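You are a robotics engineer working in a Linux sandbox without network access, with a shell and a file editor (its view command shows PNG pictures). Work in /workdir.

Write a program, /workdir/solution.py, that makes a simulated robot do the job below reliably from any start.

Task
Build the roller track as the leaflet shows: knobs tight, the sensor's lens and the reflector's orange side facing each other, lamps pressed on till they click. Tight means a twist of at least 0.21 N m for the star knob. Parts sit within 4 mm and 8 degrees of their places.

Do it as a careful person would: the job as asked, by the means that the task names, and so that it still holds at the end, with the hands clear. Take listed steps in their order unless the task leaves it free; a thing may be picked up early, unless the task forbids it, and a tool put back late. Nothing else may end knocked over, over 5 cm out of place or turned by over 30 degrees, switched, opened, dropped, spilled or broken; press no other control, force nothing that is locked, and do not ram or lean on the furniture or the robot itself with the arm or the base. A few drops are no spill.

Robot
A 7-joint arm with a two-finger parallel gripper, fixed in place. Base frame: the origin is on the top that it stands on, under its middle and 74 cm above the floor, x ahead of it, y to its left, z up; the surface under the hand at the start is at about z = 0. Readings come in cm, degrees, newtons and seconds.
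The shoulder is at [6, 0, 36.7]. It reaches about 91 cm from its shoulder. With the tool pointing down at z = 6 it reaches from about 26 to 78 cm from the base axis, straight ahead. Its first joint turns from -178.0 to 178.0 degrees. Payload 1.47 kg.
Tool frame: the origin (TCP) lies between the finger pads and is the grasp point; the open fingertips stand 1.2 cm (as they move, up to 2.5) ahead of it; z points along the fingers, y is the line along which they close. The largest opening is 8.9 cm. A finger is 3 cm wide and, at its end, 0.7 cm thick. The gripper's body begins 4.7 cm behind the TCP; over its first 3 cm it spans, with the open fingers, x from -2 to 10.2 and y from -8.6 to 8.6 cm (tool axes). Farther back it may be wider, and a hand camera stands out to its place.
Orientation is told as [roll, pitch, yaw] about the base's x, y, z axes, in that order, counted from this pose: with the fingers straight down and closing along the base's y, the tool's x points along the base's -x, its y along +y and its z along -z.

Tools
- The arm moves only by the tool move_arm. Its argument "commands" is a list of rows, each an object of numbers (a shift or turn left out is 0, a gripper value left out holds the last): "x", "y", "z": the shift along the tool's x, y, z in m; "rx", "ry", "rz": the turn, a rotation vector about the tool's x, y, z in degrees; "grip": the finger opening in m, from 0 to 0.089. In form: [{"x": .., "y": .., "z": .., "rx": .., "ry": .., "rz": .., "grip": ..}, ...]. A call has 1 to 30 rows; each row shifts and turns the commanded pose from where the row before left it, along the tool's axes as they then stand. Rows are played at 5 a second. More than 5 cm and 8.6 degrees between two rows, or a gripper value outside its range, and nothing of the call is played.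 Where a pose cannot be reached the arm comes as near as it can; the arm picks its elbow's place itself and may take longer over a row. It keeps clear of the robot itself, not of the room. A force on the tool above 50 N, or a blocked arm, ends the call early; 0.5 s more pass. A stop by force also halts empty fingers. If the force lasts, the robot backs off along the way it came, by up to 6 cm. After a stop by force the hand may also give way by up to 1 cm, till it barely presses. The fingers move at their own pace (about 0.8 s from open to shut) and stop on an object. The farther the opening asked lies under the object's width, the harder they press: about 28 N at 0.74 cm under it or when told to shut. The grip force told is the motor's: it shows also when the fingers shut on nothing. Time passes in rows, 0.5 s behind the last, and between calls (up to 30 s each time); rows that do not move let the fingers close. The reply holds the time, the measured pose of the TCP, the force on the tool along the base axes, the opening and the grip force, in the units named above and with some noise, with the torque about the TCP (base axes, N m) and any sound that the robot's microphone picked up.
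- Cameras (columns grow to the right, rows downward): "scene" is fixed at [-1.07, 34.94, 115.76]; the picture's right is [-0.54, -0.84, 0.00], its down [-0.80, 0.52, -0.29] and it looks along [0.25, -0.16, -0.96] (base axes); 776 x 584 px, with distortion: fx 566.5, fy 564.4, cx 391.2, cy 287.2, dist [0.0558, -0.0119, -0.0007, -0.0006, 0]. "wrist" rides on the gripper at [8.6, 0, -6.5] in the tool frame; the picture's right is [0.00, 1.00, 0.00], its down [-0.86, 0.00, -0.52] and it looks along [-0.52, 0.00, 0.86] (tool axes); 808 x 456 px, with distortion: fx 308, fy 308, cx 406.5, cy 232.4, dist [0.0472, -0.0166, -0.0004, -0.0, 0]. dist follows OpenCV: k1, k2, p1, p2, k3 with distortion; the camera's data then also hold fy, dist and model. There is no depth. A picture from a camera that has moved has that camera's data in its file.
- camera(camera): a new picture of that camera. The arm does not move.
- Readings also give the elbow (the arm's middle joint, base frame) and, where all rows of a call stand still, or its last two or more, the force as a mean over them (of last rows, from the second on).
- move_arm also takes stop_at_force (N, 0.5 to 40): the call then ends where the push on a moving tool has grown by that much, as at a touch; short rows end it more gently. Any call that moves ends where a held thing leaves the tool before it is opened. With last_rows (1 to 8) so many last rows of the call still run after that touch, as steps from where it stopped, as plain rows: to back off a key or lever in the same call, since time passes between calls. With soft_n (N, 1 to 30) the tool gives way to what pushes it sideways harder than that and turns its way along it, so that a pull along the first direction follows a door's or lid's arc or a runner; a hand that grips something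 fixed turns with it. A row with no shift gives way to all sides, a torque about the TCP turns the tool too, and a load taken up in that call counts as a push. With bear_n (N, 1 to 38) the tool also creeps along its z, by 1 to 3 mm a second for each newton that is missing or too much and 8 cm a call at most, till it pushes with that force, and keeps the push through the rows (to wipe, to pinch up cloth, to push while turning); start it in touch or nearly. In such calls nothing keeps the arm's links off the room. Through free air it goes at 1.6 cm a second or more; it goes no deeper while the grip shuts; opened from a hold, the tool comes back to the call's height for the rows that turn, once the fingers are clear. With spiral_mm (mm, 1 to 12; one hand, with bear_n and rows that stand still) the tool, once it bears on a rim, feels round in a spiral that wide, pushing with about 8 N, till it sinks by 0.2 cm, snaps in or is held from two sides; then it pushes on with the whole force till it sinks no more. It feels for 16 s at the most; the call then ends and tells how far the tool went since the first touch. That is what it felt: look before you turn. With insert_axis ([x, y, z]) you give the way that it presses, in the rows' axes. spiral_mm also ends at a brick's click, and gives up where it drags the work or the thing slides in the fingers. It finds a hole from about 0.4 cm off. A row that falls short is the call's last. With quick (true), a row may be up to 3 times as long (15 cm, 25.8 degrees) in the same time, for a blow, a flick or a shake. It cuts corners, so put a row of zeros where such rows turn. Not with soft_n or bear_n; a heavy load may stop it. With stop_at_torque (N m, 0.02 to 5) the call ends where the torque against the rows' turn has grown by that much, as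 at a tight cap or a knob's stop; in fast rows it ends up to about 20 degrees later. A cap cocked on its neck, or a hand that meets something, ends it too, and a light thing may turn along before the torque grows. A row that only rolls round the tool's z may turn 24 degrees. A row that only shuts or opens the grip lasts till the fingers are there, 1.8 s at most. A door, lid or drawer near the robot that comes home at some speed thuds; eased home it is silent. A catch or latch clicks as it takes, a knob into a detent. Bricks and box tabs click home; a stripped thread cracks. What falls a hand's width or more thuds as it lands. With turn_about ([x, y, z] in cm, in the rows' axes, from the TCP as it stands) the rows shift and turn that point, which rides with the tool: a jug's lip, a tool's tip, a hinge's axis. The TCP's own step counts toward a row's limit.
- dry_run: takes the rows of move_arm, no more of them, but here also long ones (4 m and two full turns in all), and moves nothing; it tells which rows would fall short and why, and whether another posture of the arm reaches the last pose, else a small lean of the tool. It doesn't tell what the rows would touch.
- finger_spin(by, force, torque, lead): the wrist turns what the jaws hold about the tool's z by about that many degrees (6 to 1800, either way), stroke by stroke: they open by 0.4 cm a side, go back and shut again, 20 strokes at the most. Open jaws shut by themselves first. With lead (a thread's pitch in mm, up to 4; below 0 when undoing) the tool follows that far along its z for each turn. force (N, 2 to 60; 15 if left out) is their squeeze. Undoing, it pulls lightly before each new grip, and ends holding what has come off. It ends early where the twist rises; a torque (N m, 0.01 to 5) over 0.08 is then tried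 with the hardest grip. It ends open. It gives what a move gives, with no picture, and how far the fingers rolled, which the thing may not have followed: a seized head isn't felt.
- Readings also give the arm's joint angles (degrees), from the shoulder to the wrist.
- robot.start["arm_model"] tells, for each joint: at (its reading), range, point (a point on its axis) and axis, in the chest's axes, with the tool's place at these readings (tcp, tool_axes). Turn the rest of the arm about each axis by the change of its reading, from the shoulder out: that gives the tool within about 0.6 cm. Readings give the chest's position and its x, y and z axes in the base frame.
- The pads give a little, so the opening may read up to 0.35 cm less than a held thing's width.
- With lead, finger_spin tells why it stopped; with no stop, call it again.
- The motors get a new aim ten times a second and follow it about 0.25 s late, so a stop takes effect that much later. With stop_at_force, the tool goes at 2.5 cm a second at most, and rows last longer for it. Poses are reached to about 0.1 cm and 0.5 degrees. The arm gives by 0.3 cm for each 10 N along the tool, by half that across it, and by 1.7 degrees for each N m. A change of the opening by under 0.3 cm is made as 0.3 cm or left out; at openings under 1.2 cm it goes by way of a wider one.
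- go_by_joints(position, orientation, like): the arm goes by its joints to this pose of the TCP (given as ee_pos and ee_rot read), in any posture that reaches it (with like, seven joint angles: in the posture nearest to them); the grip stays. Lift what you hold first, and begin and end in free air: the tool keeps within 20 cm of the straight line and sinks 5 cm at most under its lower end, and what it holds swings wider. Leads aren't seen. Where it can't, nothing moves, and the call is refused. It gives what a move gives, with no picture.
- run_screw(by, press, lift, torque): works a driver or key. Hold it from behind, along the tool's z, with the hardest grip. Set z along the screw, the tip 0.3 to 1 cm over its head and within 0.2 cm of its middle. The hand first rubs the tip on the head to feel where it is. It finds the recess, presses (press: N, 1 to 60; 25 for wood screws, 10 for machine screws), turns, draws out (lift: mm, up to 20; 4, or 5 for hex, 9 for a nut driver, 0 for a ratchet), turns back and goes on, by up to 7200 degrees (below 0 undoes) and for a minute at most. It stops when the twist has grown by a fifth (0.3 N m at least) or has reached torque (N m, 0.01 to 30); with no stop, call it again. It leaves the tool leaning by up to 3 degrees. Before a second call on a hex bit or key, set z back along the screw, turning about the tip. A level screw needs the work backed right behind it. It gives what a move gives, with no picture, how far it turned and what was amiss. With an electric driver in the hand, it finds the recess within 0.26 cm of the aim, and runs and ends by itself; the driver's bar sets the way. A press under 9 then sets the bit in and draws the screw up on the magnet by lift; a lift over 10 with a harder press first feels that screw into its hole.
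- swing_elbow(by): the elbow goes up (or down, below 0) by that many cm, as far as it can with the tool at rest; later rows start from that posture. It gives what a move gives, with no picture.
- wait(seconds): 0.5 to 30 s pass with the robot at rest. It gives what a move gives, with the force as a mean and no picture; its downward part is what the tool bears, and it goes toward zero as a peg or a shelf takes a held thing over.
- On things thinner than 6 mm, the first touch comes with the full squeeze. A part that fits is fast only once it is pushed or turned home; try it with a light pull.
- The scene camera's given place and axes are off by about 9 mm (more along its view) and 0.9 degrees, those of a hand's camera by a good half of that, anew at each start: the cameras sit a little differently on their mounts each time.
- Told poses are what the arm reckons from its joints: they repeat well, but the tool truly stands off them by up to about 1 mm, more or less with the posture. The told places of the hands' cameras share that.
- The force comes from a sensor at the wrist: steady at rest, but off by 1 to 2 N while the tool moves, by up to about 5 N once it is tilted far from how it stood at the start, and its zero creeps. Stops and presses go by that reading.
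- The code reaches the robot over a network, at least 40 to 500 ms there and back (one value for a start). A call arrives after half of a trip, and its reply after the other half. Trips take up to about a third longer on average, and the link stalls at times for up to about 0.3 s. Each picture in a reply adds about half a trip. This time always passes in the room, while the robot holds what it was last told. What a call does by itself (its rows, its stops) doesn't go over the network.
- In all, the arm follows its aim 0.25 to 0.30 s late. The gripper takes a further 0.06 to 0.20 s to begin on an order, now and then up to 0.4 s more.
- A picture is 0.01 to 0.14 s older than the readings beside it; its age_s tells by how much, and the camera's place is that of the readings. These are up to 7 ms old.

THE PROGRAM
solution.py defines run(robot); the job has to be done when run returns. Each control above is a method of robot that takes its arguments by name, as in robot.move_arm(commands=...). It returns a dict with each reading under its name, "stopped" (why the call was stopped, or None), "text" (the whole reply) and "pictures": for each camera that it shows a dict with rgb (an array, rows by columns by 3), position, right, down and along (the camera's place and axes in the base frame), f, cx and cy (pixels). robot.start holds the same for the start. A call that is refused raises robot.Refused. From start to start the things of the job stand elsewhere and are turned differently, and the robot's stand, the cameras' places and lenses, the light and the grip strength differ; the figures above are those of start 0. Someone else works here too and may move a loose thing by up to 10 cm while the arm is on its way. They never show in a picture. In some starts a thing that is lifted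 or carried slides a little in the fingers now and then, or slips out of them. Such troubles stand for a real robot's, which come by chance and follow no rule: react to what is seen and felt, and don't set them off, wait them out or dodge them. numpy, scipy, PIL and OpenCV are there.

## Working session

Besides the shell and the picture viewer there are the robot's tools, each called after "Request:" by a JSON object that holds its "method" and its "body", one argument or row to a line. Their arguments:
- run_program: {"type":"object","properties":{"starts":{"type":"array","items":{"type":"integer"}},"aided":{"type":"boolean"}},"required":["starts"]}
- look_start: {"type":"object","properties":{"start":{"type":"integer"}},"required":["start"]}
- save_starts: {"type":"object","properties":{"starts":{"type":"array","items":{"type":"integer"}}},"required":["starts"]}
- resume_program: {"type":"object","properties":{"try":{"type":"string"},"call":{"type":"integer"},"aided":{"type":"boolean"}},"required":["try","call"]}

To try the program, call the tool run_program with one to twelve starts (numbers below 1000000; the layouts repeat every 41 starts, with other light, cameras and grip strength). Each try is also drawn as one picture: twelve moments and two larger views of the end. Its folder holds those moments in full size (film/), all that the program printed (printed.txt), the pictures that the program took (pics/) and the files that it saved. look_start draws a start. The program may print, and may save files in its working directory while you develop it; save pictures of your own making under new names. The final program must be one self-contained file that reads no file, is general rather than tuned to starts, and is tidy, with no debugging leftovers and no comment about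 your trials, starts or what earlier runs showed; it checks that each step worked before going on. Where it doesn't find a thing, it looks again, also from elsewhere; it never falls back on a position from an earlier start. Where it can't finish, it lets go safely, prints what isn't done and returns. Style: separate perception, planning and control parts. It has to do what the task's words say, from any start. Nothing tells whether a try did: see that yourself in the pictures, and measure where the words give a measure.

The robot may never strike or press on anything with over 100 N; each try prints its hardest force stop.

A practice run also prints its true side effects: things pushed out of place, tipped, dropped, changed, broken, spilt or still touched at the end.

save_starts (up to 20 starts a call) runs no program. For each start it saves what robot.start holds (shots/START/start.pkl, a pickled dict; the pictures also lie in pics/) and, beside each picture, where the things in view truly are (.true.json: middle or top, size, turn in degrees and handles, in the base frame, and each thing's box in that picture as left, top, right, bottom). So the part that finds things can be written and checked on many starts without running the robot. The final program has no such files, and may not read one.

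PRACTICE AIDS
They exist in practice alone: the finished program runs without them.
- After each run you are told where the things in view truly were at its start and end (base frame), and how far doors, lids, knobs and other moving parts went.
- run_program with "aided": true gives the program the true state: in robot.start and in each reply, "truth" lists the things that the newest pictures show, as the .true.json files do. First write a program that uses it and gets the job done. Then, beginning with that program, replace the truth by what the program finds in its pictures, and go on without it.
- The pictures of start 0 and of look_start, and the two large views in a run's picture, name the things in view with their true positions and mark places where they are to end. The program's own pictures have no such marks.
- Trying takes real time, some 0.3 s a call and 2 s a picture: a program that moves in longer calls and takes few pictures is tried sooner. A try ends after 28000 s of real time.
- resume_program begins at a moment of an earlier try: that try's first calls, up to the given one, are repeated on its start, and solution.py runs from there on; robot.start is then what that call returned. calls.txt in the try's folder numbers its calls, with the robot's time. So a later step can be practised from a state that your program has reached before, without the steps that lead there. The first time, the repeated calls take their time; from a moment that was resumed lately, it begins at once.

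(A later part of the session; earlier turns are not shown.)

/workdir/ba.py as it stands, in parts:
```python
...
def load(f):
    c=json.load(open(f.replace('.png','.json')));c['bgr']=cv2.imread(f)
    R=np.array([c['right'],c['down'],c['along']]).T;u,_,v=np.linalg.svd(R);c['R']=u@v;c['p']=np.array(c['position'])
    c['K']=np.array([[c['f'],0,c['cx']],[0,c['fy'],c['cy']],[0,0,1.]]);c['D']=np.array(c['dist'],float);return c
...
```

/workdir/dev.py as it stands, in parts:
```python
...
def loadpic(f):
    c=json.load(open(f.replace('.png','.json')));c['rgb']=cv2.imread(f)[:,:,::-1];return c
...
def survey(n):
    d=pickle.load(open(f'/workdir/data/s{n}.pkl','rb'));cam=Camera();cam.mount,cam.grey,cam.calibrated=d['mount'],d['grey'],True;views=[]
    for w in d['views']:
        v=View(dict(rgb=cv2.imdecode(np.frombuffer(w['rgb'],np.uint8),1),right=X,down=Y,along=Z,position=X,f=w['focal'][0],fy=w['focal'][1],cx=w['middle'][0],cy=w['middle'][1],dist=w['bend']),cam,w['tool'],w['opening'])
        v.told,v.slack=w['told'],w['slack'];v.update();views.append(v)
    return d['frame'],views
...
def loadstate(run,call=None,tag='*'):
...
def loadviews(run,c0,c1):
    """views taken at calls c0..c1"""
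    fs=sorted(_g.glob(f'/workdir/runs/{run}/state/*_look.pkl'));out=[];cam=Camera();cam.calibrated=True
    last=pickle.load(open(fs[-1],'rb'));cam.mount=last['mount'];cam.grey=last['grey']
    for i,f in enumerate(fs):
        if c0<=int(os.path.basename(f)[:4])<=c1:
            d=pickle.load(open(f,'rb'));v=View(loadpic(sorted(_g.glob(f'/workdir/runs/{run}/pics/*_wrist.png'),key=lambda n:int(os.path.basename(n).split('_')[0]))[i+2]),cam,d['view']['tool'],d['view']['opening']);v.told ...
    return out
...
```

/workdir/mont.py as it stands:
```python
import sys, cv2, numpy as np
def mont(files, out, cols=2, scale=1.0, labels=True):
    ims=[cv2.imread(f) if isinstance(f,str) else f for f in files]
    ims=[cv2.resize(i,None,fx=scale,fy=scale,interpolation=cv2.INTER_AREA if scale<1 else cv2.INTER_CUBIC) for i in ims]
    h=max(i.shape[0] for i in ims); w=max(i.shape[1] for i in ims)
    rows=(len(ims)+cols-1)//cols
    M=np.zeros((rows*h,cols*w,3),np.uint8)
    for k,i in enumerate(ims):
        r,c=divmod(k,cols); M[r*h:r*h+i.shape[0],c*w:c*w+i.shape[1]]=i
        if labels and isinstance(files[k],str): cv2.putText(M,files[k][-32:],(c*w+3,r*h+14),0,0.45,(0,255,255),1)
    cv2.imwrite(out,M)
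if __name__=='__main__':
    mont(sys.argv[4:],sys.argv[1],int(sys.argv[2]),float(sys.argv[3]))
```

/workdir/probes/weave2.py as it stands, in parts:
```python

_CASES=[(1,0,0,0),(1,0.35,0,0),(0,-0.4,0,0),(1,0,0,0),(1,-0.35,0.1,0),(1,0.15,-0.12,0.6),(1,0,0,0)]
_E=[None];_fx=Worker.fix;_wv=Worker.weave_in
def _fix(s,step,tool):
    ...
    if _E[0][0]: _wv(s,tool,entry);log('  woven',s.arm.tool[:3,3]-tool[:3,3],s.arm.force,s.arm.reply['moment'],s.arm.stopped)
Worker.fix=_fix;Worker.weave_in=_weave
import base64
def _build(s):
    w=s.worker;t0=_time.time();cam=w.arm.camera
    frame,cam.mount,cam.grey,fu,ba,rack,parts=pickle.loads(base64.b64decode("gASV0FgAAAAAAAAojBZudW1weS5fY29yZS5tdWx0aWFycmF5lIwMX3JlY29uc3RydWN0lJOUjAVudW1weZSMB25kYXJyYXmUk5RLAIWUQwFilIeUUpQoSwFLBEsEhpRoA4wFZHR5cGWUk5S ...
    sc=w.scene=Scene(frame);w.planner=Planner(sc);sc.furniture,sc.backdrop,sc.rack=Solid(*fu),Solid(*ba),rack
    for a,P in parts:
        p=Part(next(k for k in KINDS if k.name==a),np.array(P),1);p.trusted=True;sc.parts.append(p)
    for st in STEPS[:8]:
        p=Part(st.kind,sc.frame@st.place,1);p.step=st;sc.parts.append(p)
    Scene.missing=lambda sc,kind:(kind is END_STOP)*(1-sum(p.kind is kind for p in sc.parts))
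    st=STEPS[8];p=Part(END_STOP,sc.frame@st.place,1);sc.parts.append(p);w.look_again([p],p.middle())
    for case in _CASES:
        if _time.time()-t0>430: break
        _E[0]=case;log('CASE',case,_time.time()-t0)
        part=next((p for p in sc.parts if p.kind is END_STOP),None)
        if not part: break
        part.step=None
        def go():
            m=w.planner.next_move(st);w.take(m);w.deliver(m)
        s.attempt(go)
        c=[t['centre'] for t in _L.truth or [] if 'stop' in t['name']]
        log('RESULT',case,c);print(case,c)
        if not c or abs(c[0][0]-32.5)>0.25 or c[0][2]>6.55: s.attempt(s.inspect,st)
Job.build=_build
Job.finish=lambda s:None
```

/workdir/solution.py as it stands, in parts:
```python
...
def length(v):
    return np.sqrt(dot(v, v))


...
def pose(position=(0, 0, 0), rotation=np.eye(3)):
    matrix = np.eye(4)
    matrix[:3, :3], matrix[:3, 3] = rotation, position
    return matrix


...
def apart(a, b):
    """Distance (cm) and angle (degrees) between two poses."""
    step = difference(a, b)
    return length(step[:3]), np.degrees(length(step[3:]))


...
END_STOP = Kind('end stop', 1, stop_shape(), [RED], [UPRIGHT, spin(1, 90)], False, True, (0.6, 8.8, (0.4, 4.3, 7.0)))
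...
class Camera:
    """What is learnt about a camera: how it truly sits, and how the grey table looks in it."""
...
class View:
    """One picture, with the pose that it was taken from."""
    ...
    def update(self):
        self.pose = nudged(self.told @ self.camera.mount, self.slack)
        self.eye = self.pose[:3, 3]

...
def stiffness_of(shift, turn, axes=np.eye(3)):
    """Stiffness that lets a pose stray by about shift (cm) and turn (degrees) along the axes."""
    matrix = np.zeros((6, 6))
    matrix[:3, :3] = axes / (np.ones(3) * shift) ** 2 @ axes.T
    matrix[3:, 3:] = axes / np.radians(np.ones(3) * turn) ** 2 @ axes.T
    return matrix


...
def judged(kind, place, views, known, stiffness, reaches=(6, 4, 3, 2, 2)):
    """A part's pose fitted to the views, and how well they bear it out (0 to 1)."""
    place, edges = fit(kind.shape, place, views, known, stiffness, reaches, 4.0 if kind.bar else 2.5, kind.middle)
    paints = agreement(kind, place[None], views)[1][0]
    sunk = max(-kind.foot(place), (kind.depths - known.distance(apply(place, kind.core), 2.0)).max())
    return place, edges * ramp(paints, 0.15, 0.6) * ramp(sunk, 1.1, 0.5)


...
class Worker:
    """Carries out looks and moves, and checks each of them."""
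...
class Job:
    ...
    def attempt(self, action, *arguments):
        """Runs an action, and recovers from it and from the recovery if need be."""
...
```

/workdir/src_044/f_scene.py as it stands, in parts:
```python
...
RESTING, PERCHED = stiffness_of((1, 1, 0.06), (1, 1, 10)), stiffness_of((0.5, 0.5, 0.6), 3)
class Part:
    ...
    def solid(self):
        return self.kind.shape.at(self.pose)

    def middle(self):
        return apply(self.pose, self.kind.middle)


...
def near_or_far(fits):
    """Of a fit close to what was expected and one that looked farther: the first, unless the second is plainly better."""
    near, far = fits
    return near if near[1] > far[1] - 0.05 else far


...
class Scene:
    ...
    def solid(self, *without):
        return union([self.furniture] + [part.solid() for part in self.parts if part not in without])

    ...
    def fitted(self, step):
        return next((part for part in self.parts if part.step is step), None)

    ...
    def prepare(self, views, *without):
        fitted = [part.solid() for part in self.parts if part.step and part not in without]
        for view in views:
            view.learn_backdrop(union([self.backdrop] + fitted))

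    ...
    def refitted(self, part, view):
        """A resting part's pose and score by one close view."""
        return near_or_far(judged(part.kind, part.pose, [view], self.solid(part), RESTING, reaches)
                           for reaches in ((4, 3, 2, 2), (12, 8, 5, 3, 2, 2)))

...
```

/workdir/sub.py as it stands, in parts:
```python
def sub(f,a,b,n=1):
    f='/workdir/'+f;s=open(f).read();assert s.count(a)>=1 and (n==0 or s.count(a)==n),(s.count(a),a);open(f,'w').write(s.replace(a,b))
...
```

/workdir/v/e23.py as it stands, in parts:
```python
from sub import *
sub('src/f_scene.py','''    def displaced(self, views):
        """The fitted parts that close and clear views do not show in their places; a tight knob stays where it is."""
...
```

```bash
cd /workdir && cp src_044/*.py src/ && cat > v/e25.py <<'E'
from sub import *
sub('src/f_scene.py','''        """A resting part's pose and score by one close view."""
        return near_or_far(judged(part.kind, part.pose, [view], self.solid(part), RESTING, reaches)
''','''        """A resting part's pose and score by one close view. Of a tilted end stop, seen edge on, it tells only the plane."""
        tilted = part.kind is END_STOP and 0.7 < abs(part.pose[2, 2]) < 0.995
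        stiffness = stiffness_of((1, 0.003, 0.003), (0.02, 1, 1), part.pose[:3, :3]) if tilted else RESTING
        return near_or_far(judged(part.kind, part.pose, [view], self.solid(part), stiffness, reaches)
''')
E
PYTHONPATH=.:$PYTHONPATH python3 v/e25.py && cat > v/t52.py <<'E'
from dev import *
import glob
for run,calls in (('047_start222',(46,82,105)),('043_start71',(552,))):
    looks=sorted(glob.glob(f'runs/{run}/state/*_look.pkl'));ps=sorted(glob.glob(f'runs/{run}/pics/*_wrist.png'),key=lambda n:int(os.path.basename(n).split('_')[0]))
    for c in calls:
        d,sc=loadstate(run,c,'look');cam=Camera();cam.calibrated=True;cam.mount,cam.grey=d['mount'],d['grey']
        f=min(ps,key=lambda p:length(np.array(json.load(open(p.replace('.png','.json')))['position'])-d['view']['told'][:3,3])+1e-4*abs(ps.index(p)-looks.index(f'runs/{run}/state/{c:04d}_look.pkl')))
        v=View(loadpic(f),cam,d['view']['tool'],d['view']['opening']);v.told=d['view']['told'];v.update()
        part=next(p for p in sc.parts if p.kind is END_STOP);sc.prepare([v])
        T=np.array([t['centre'] for t in d['truth'] if 'stop' in t['name']][0])
        new=sc.refitted(part,v);old=near_or_far(judged(END_STOP,part.pose,[v],sc.solid(part),RESTING,r) for r in ((4,3,2,2),(12,8,5,3,2,2)))
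        print(run,c,'before',part.middle()-T,'old',old[0][:3,3]-T,round(old[1],2),'new',new[0][:3,3]-T,round(new[1],2),np.round(apart(new[0],part.pose),2))
E
./py v/t52.py
python3 - <<'E'
s=open('/workdir/probes/weave2.py').read()
s=s.replace("_CASES=[(1,0,0,0),(1,0.35,0,0),(0,-0.4,0,0),(1,0,0,0),(1,-0.35,0.1,0),(1,0.15,-0.12,0.6),(1,0,0,0)]","_CASES=[(0,0,0,0)]*4")
s=s.replace(";_wv=Worker.weave_in","").replace(";Worker.weave_in=_weave","").replace("Worker.fix=_fix\n","")
s=s.replace("_time.time()-t0>430","_time.time()-t0>300")
s=s.replace("        if not c or abs(c[0][0]-32.5)>0.25 or c[0][2]>6.55: s.attempt(s.inspect,st)","        s.attempt(s.inspect,st)\n        if sc.fitted(st): print('seated');break")
open('/workdir/probes/redo.py','w').write(s)
E
python3 build.py && python3 v/lint.py && cp solution.py final_048.py; python3 build.py dev probes/redo.py && python3 -c "import ast;ast.parse(open('solution.py').read())"; cut -c1-150 probes/redo.py
```

```text
047_start222 46 before [-0.02 -0.01  0.06] old [-0.43 -0.    0.06] 0.81 new [-0.02  0.01  0.06] 0.82 [0.02 1.41]
047_start222 82 before [-0.02 -0.05  0.06] old [-0.4   0.    0.06] 0.74 new [-0.02 -0.06  0.06] 0.6 [0.01 0.3 ]
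047_start222 105 before [-0.06 -0.07  0.05] old [-0.39 -0.05  0.05] 0.37 new [-0.06 -0.05  0.05] 0.45 [0.02 0.74]
043_start71 552 before [-0.15 -0.01  0.01] old [-0.06  0.01  0.01] 0.74 new [-0.15  0.01  0.01] 0.71 [0.02 0.37]
dups []
unused ['run']
attrs never read set()
long [] lines 2775

_CASES=[(0,0,0,0)]*4
_E=[None];_fx=Worker.fix
def _fix(s,step,tool):
    if step and step.kind is END_STOP and _E[0]:
        w,ex,ey,yaw=_E[0];tool=shifted(pose(tool[:3,3],spin(2,yaw)@tool[:3,:3]),s.scene.frame[:3,:3]@(ex,ey,0))
        s.arm.follow([shifted(tool,Z*(step.entry+0.8))],0.6,stop_at_force=10)
    return _fx(s,step,tool)
def _weave(s,tool,entry):
    if _E[0][0]: _wv(s,tool,entry);log('  woven',s.arm.tool[:3,3]-tool[:3,3],s.arm.force,s.arm.reply['moment'],s.arm.stopped)
import base64
def _build(s):
    w=s.worker;t0=_time.time();cam=w.arm.camera
    frame,cam.mount,cam.grey,fu,ba,rack,parts=pickle.loads(base64.b64decode("gASV0FgAAAAAAAAojBZudW1weS5fY29yZS5tdWx0aWFycmF5lIwMX3JlY29uc3RydWN0lJOUj
    sc=w.scene=Scene(frame);w.planner=Planner(sc);sc.furniture,sc.backdrop,sc.rack=Solid(*fu),Solid(*ba),rack
    for a,P in parts:
        p=Part(next(k for k in KINDS if k.name==a),np.array(P),1);p.trusted=True;sc.parts.append(p)
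    for st in STEPS[:8]:
        p=Part(st.kind,sc.frame@st.place,1);p.step=st;sc.parts.append(p)
    Scene.missing=lambda sc,kind:(kind is END_STOP)*(1-sum(p.kind is kind for p in sc.parts))
    st=STEPS[8];p=Part(END_STOP,sc.frame@st.place,1);sc.parts.append(p);w.look_again([p],p.middle())
    for case in _CASES:
        if _time.time()-t0>300: break
        _E[0]=case;log('CASE',case,_time.time()-t0)
        part=next((p for p in sc.parts if p.kind is END_STOP),None)
        if not part: break
        part.step=None
        def go():
            m=w.planner.next_move(st);w.take(m);w.deliver(m)
        s.attempt(go)
        c=[t['centre'] for t in _L.truth or [] if 'stop' in t['name']]
        log('RESULT',case,c);print(case,c)
        s.attempt(s.inspect,st)
        if sc.fitted(st): print('seated');break
Job.build=_build
Job.finish=lambda s:None
```

```bash
cd /workdir && ls -la solution.py final_044.py final_048.py && diff final_044.py final_048.py; cat v/t43.py
```

```text
-rw-r--r-- 1 agent agent 145289 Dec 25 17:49 final_044.py
-rw-r--r-- 1 agent agent 145538 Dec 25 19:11 final_048.py
-rw-r--r-- 1 agent agent 183596 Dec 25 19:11 solution.py
1381,1382c1381,1384
<         """A resting part's pose and score by one close view."""
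<         return near_or_far(judged(part.kind, part.pose, [view], self.solid(part), RESTING, reaches)
---
>         """A resting part's pose and score by one close view. Of a tilted end stop, seen edge on, it tells only the plane."""
>         tilted = part.kind is END_STOP and 0.7 < abs(part.pose[2, 2]) < 0.995
>         stiffness = stiffness_of((1, 0.003, 0.003), (0.02, 1, 1), part.pose[:3, :3]) if tilted else RESTING
>         return near_or_far(judged(part.kind, part.pose, [view], self.solid(part), stiffness, reaches)
from dev import *
import glob
S={30:9,31:9,32:9,33:4,34:14,35:4,36:9,37:9,38:9,39:19,40:19,168:None}
rows=[]
for s,y in S.items():
    F=flat_pose(32.5,y,0) if y is not None else flat_pose(29.3,-16.62,-45)
    fs=sorted(glob.glob(f'runs/042_start{s}/pics/*_wrist.png'),key=lambda n:int(os.path.basename(n).split('_')[0]))[-5:]
    V=[View(loadpic(f),Camera()) for f in fs]
    def crop(v,P,r,out=150):
        u=v.project(P);R=r*v.focal[0]/length(P-v.eye);up=v.project(P+Z)-u;a=np.degrees(np.arctan2(up[0],-up[1]))
        M=cv2.getRotationMatrix2D(tuple(map(float,u)),a,out/2/R);M[:,2]+=out/2-u
        return cv2.convertScaleAbs(cv2.warpAffine(np.ascontiguousarray(v.rgb[:,:,::-1]),M,(out,out),flags=cv2.INTER_CUBIC),alpha=1.5)
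    def side(P,n=1):
        ok=[v for v in V if v.shows(v.project(P),35) and v.project(P)[1]<330] or V
        return sorted(ok,key=lambda v:unit(v.eye-P)[2]+length(v.eye-P)/200)[:n]
    L=apply(F,(*POST,14.5));ims=[crop(v,L,6) for v in (side(L,2)*2)[:2]]
    for st in STUDS:
        P=apply(F,(*st,8.2));ims.append(crop(side(P)[0],P,4))
    for x in(-1,1):
        P=apply(F,(x*SOCKET_X,SOCKET_Y,10));ok=[v for v in V if v.shows(v.project(P),20)] or V;ims.append(crop(max(ok,key=lambda v:unit(v.eye-P)@F[:3,0]*-x),P,4))
    im=np.hstack(ims);cv2.putText(im,str(s),(2,18),0,0.6,(255,255,255),2);rows.append(im)
cv2.imwrite('v/end0.png',np.vstack(rows[:6]));cv2.imwrite('v/end1.png',np.vstack(rows[6:]))
```

```bash
cd /workdir && ls runs/044_start205 && tail -c 2500 runs/044_start205/printed.txt; ls runs/044_start205/film; sed -n 1,40p dev.py
```

```text
calls.txt
film
film.png
pics
printed.txt
solution.py
Looking again: the end stop is not seen in its place.
The roller track is built.
00_0s.png
01_34s.png
02_104s.png
03_153s.png
04_217s.png
05_354s.png
06_504s.png
07_775s.png
08_966s.png
09_1200s.png
10_1614s.png
11_1853s.png
"""dev helpers: from dev import * gives all of src"""
import glob as _g, pickle, json, sys, os, time
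for _f in sorted(_g.glob('/workdir/src/*.py')):
    exec(compile(open(_f).read(),_f,'exec'),globals())
from mont import mont
np.set_printoptions(precision=2,suppress=True,linewidth=170)
def loadpic(f):
    c=json.load(open(f.replace('.png','.json')));c['rgb']=cv2.imread(f)[:,:,::-1];return c
def draw(view,solids,im=None,s=1,gain=1.6,blockers=None,col=(0,255,0),sp=2.0):
    if im is None:
        im=cv2.convertScaleAbs(np.ascontiguousarray(view.rgb[:,:,::-1]),alpha=gain); im=cv2.resize(im,None,fx=s,fy=s,interpolation=cv2.INTER_CUBIC)
    for so in solids:
        c=Contour(so,view,blockers,sp)
        for u in c.pixels:
            x,y=int(round((u[0]+.5)*s-.5)),int(round((u[1]+.5)*s-.5))
            im[max(y,0):y+1+(s>1),max(x,0):x+1+(s>1)]=col
    return im
def cropat(view,im,P,s,r):
    u=view.project(np.array(P,float))*s;M=np.array([[1,0,r-round(u[0])],[0,1,r-round(u[1])]],float)
    return cv2.warpAffine(im,M,(2*r,2*r))
def loadsurvey(f):
    s=pickle.load(open(f,'rb'));cam=Camera();views=[]
    for v in s['views']:
        p=dict(v['pic']);p['rgb']=cv2.imdecode(np.frombuffer(p['rgb'],np.uint8),1)
        w=View(p,cam,opening=v['opening']);w.tool=w.told@inverse(s['seat']);w.tag=v['tag'];views.append(w)
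    cam.balance([w.rgb for w in views]);return cam,views
def ortho(views,F,z=0,xr=(-50,50),yr=(-75,75),res=.2):
    xs=np.arange(xr[1],xr[0],-res);ys=np.arange(yr[1],yr[0],-res)
    P=apply(F,np.stack(np.meshgrid(xs,ys,[z],indexing='ij'),-1)[:,:,0]);acc=np.zeros(P.shape);best=np.full(P.shape[:2],1e9)
    for v in views:
        u=v.project(P);d=np.linalg.norm(P-v.eye,axis=-1);ok=v.shows(u)&((u[...,1]<290)|(abs(u[...,0]-404)<110));d[~ok]=1e9
        m=d<best;acc[m]=sample(v.image(),u)[m];best=np.minimum(best,d)
    return np.ascontiguousarray(np.clip(acc[:,:,::-1]*140,0,255).astype(np.uint8))
NS=(1,3,4,5,6,8,9,12,19,22,26,28)
def survey(n):
    d=pickle.load(open(f'/workdir/data/s{n}.pkl','rb'));cam=Camera();cam.mount,cam.grey,cam.calibrated=d['mount'],d['grey'],True;views=[]
    for w in d['views']:
        v=View(dict(rgb=cv2.imdecode(np.frombuffer(w['rgb'],np.uint8),1),right=X,down=Y,along=Z,position=X,f=w['focal'][0],fy=w['focal'][1],cx=w['middle'][0],cy=w['middle'][1],dist=w['bend']),cam,w['tool'],w['opening'])
        v.told,v.slack=w['told'],w['slack'];v.update();views.append(v)
    return d['frame'],views
```

Request:
{"method": "resume_program", "body": {
  "try": "044_start222",
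  "call": 279,
  "aided": true
}}

```text
start 222: the program ran to its end; ended at 820 s after 121 calls; force stops 0; side effects: none; picture: runs/048_start222/film.png
truly, at the start (base frame, cm): steel roller middle [2.5, 44.3, 1.2], turned 90.0 degrees; steel roller middle [16.8, 46.5, 2.4], turned -9.0 degrees; steel roller middle [25.1, 45.1, 2.4], turned -9.0 degrees; steel roller middle [59.5, 48.1, 1.2], turned -159.0 degrees; steel roller middle [37.5, 43.2, 2.4], turned -9.0 degrees; steel roller middle [41.7, 42.5, 2.4], turned -9.0 degrees; brake roller middle [20.9, 45.8, 2.4], turned -9.0 degrees; brake roller middle [33.4, 43.8, 2.4], turned -9.0 degrees; end stop middle [45.0, 42.0, 4.3], turned -9.0 degrees; guide rail middle [43.5, -17.0, 1.2], turned 0.0 degrees; guide rail middle [35.5, -22.9, 1.2], turned 0.0 degrees; reflector middle [33.6, -30.2, 5.2], turned -105.0 degrees; star knob middle [32.3, -10.8, 1.5], turned 10.0 degrees; star knob middle [51.9, -35.0, 1.5], turned 19.0 degrees; star knob middle [53.6, -29.0, 1.5], turned -75.0 degrees; signal lamp middle [47.3, -45.6, 2.1], turned 23.0 degrees
truly, at the end (base frame, cm): steel roller middle [32.5, 8.4, 5.3], turned 90.0 degrees; steel roller middle [32.5, 13.0, 5.3], turned -90.0 degrees; steel roller middle [32.6, 17.6, 5.3], turned -90.0 degrees; steel roller middle [32.7, 3.8, 5.3], turned 90.0 degrees; steel roller middle [32.6, 26.8, 5.3], turned -90.0 degrees; steel roller middle [32.6, 22.2, 5.3], turned -90.0 degrees; brake roller middle [32.5, -5.4, 5.3], turned -90.0 degrees; brake roller middle [32.5, -0.8, 5.3], turned -90.0 degrees; end stop middle [32.6, -9.6, 8.1], turned 90.0 degrees; guide rail middle [43.5, -17.0, 1.2], turned 0.0 degrees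; guide rail middle [35.5, -22.9, 1.2], turned 0.0 degrees; parcel sensor middle [19.5, -42.2, 4.0], turned 165.0 degrees; reflector middle [33.6, -30.2, 5.2], turned -105.0 degrees; star knob middle [5.5, -42.1, 2.0], turned 161.0 degrees; star knob middle [51.9, -35.0, 1.5], turned 19.0 degrees; star knob middle [53.6, -29.0, 1.5], turned -75.0 degrees
Looking again: the arm did not get through.
(0, 0, 0, 0) [[32.9, -9.6, 6.5]]
Looking again: the end stop is caught.
(0, 0, 0, 0) [[32.9, -9.6, 6.5]]
Looking again: the end stop is not where it was.
(0, 0, 0, 0) [[32.9, -9.6, 6.5]]
(0, 0, 0, 0) [[32.6, -9.6, 8.1]]
Looking again: the end stop is not seen in its place.
```

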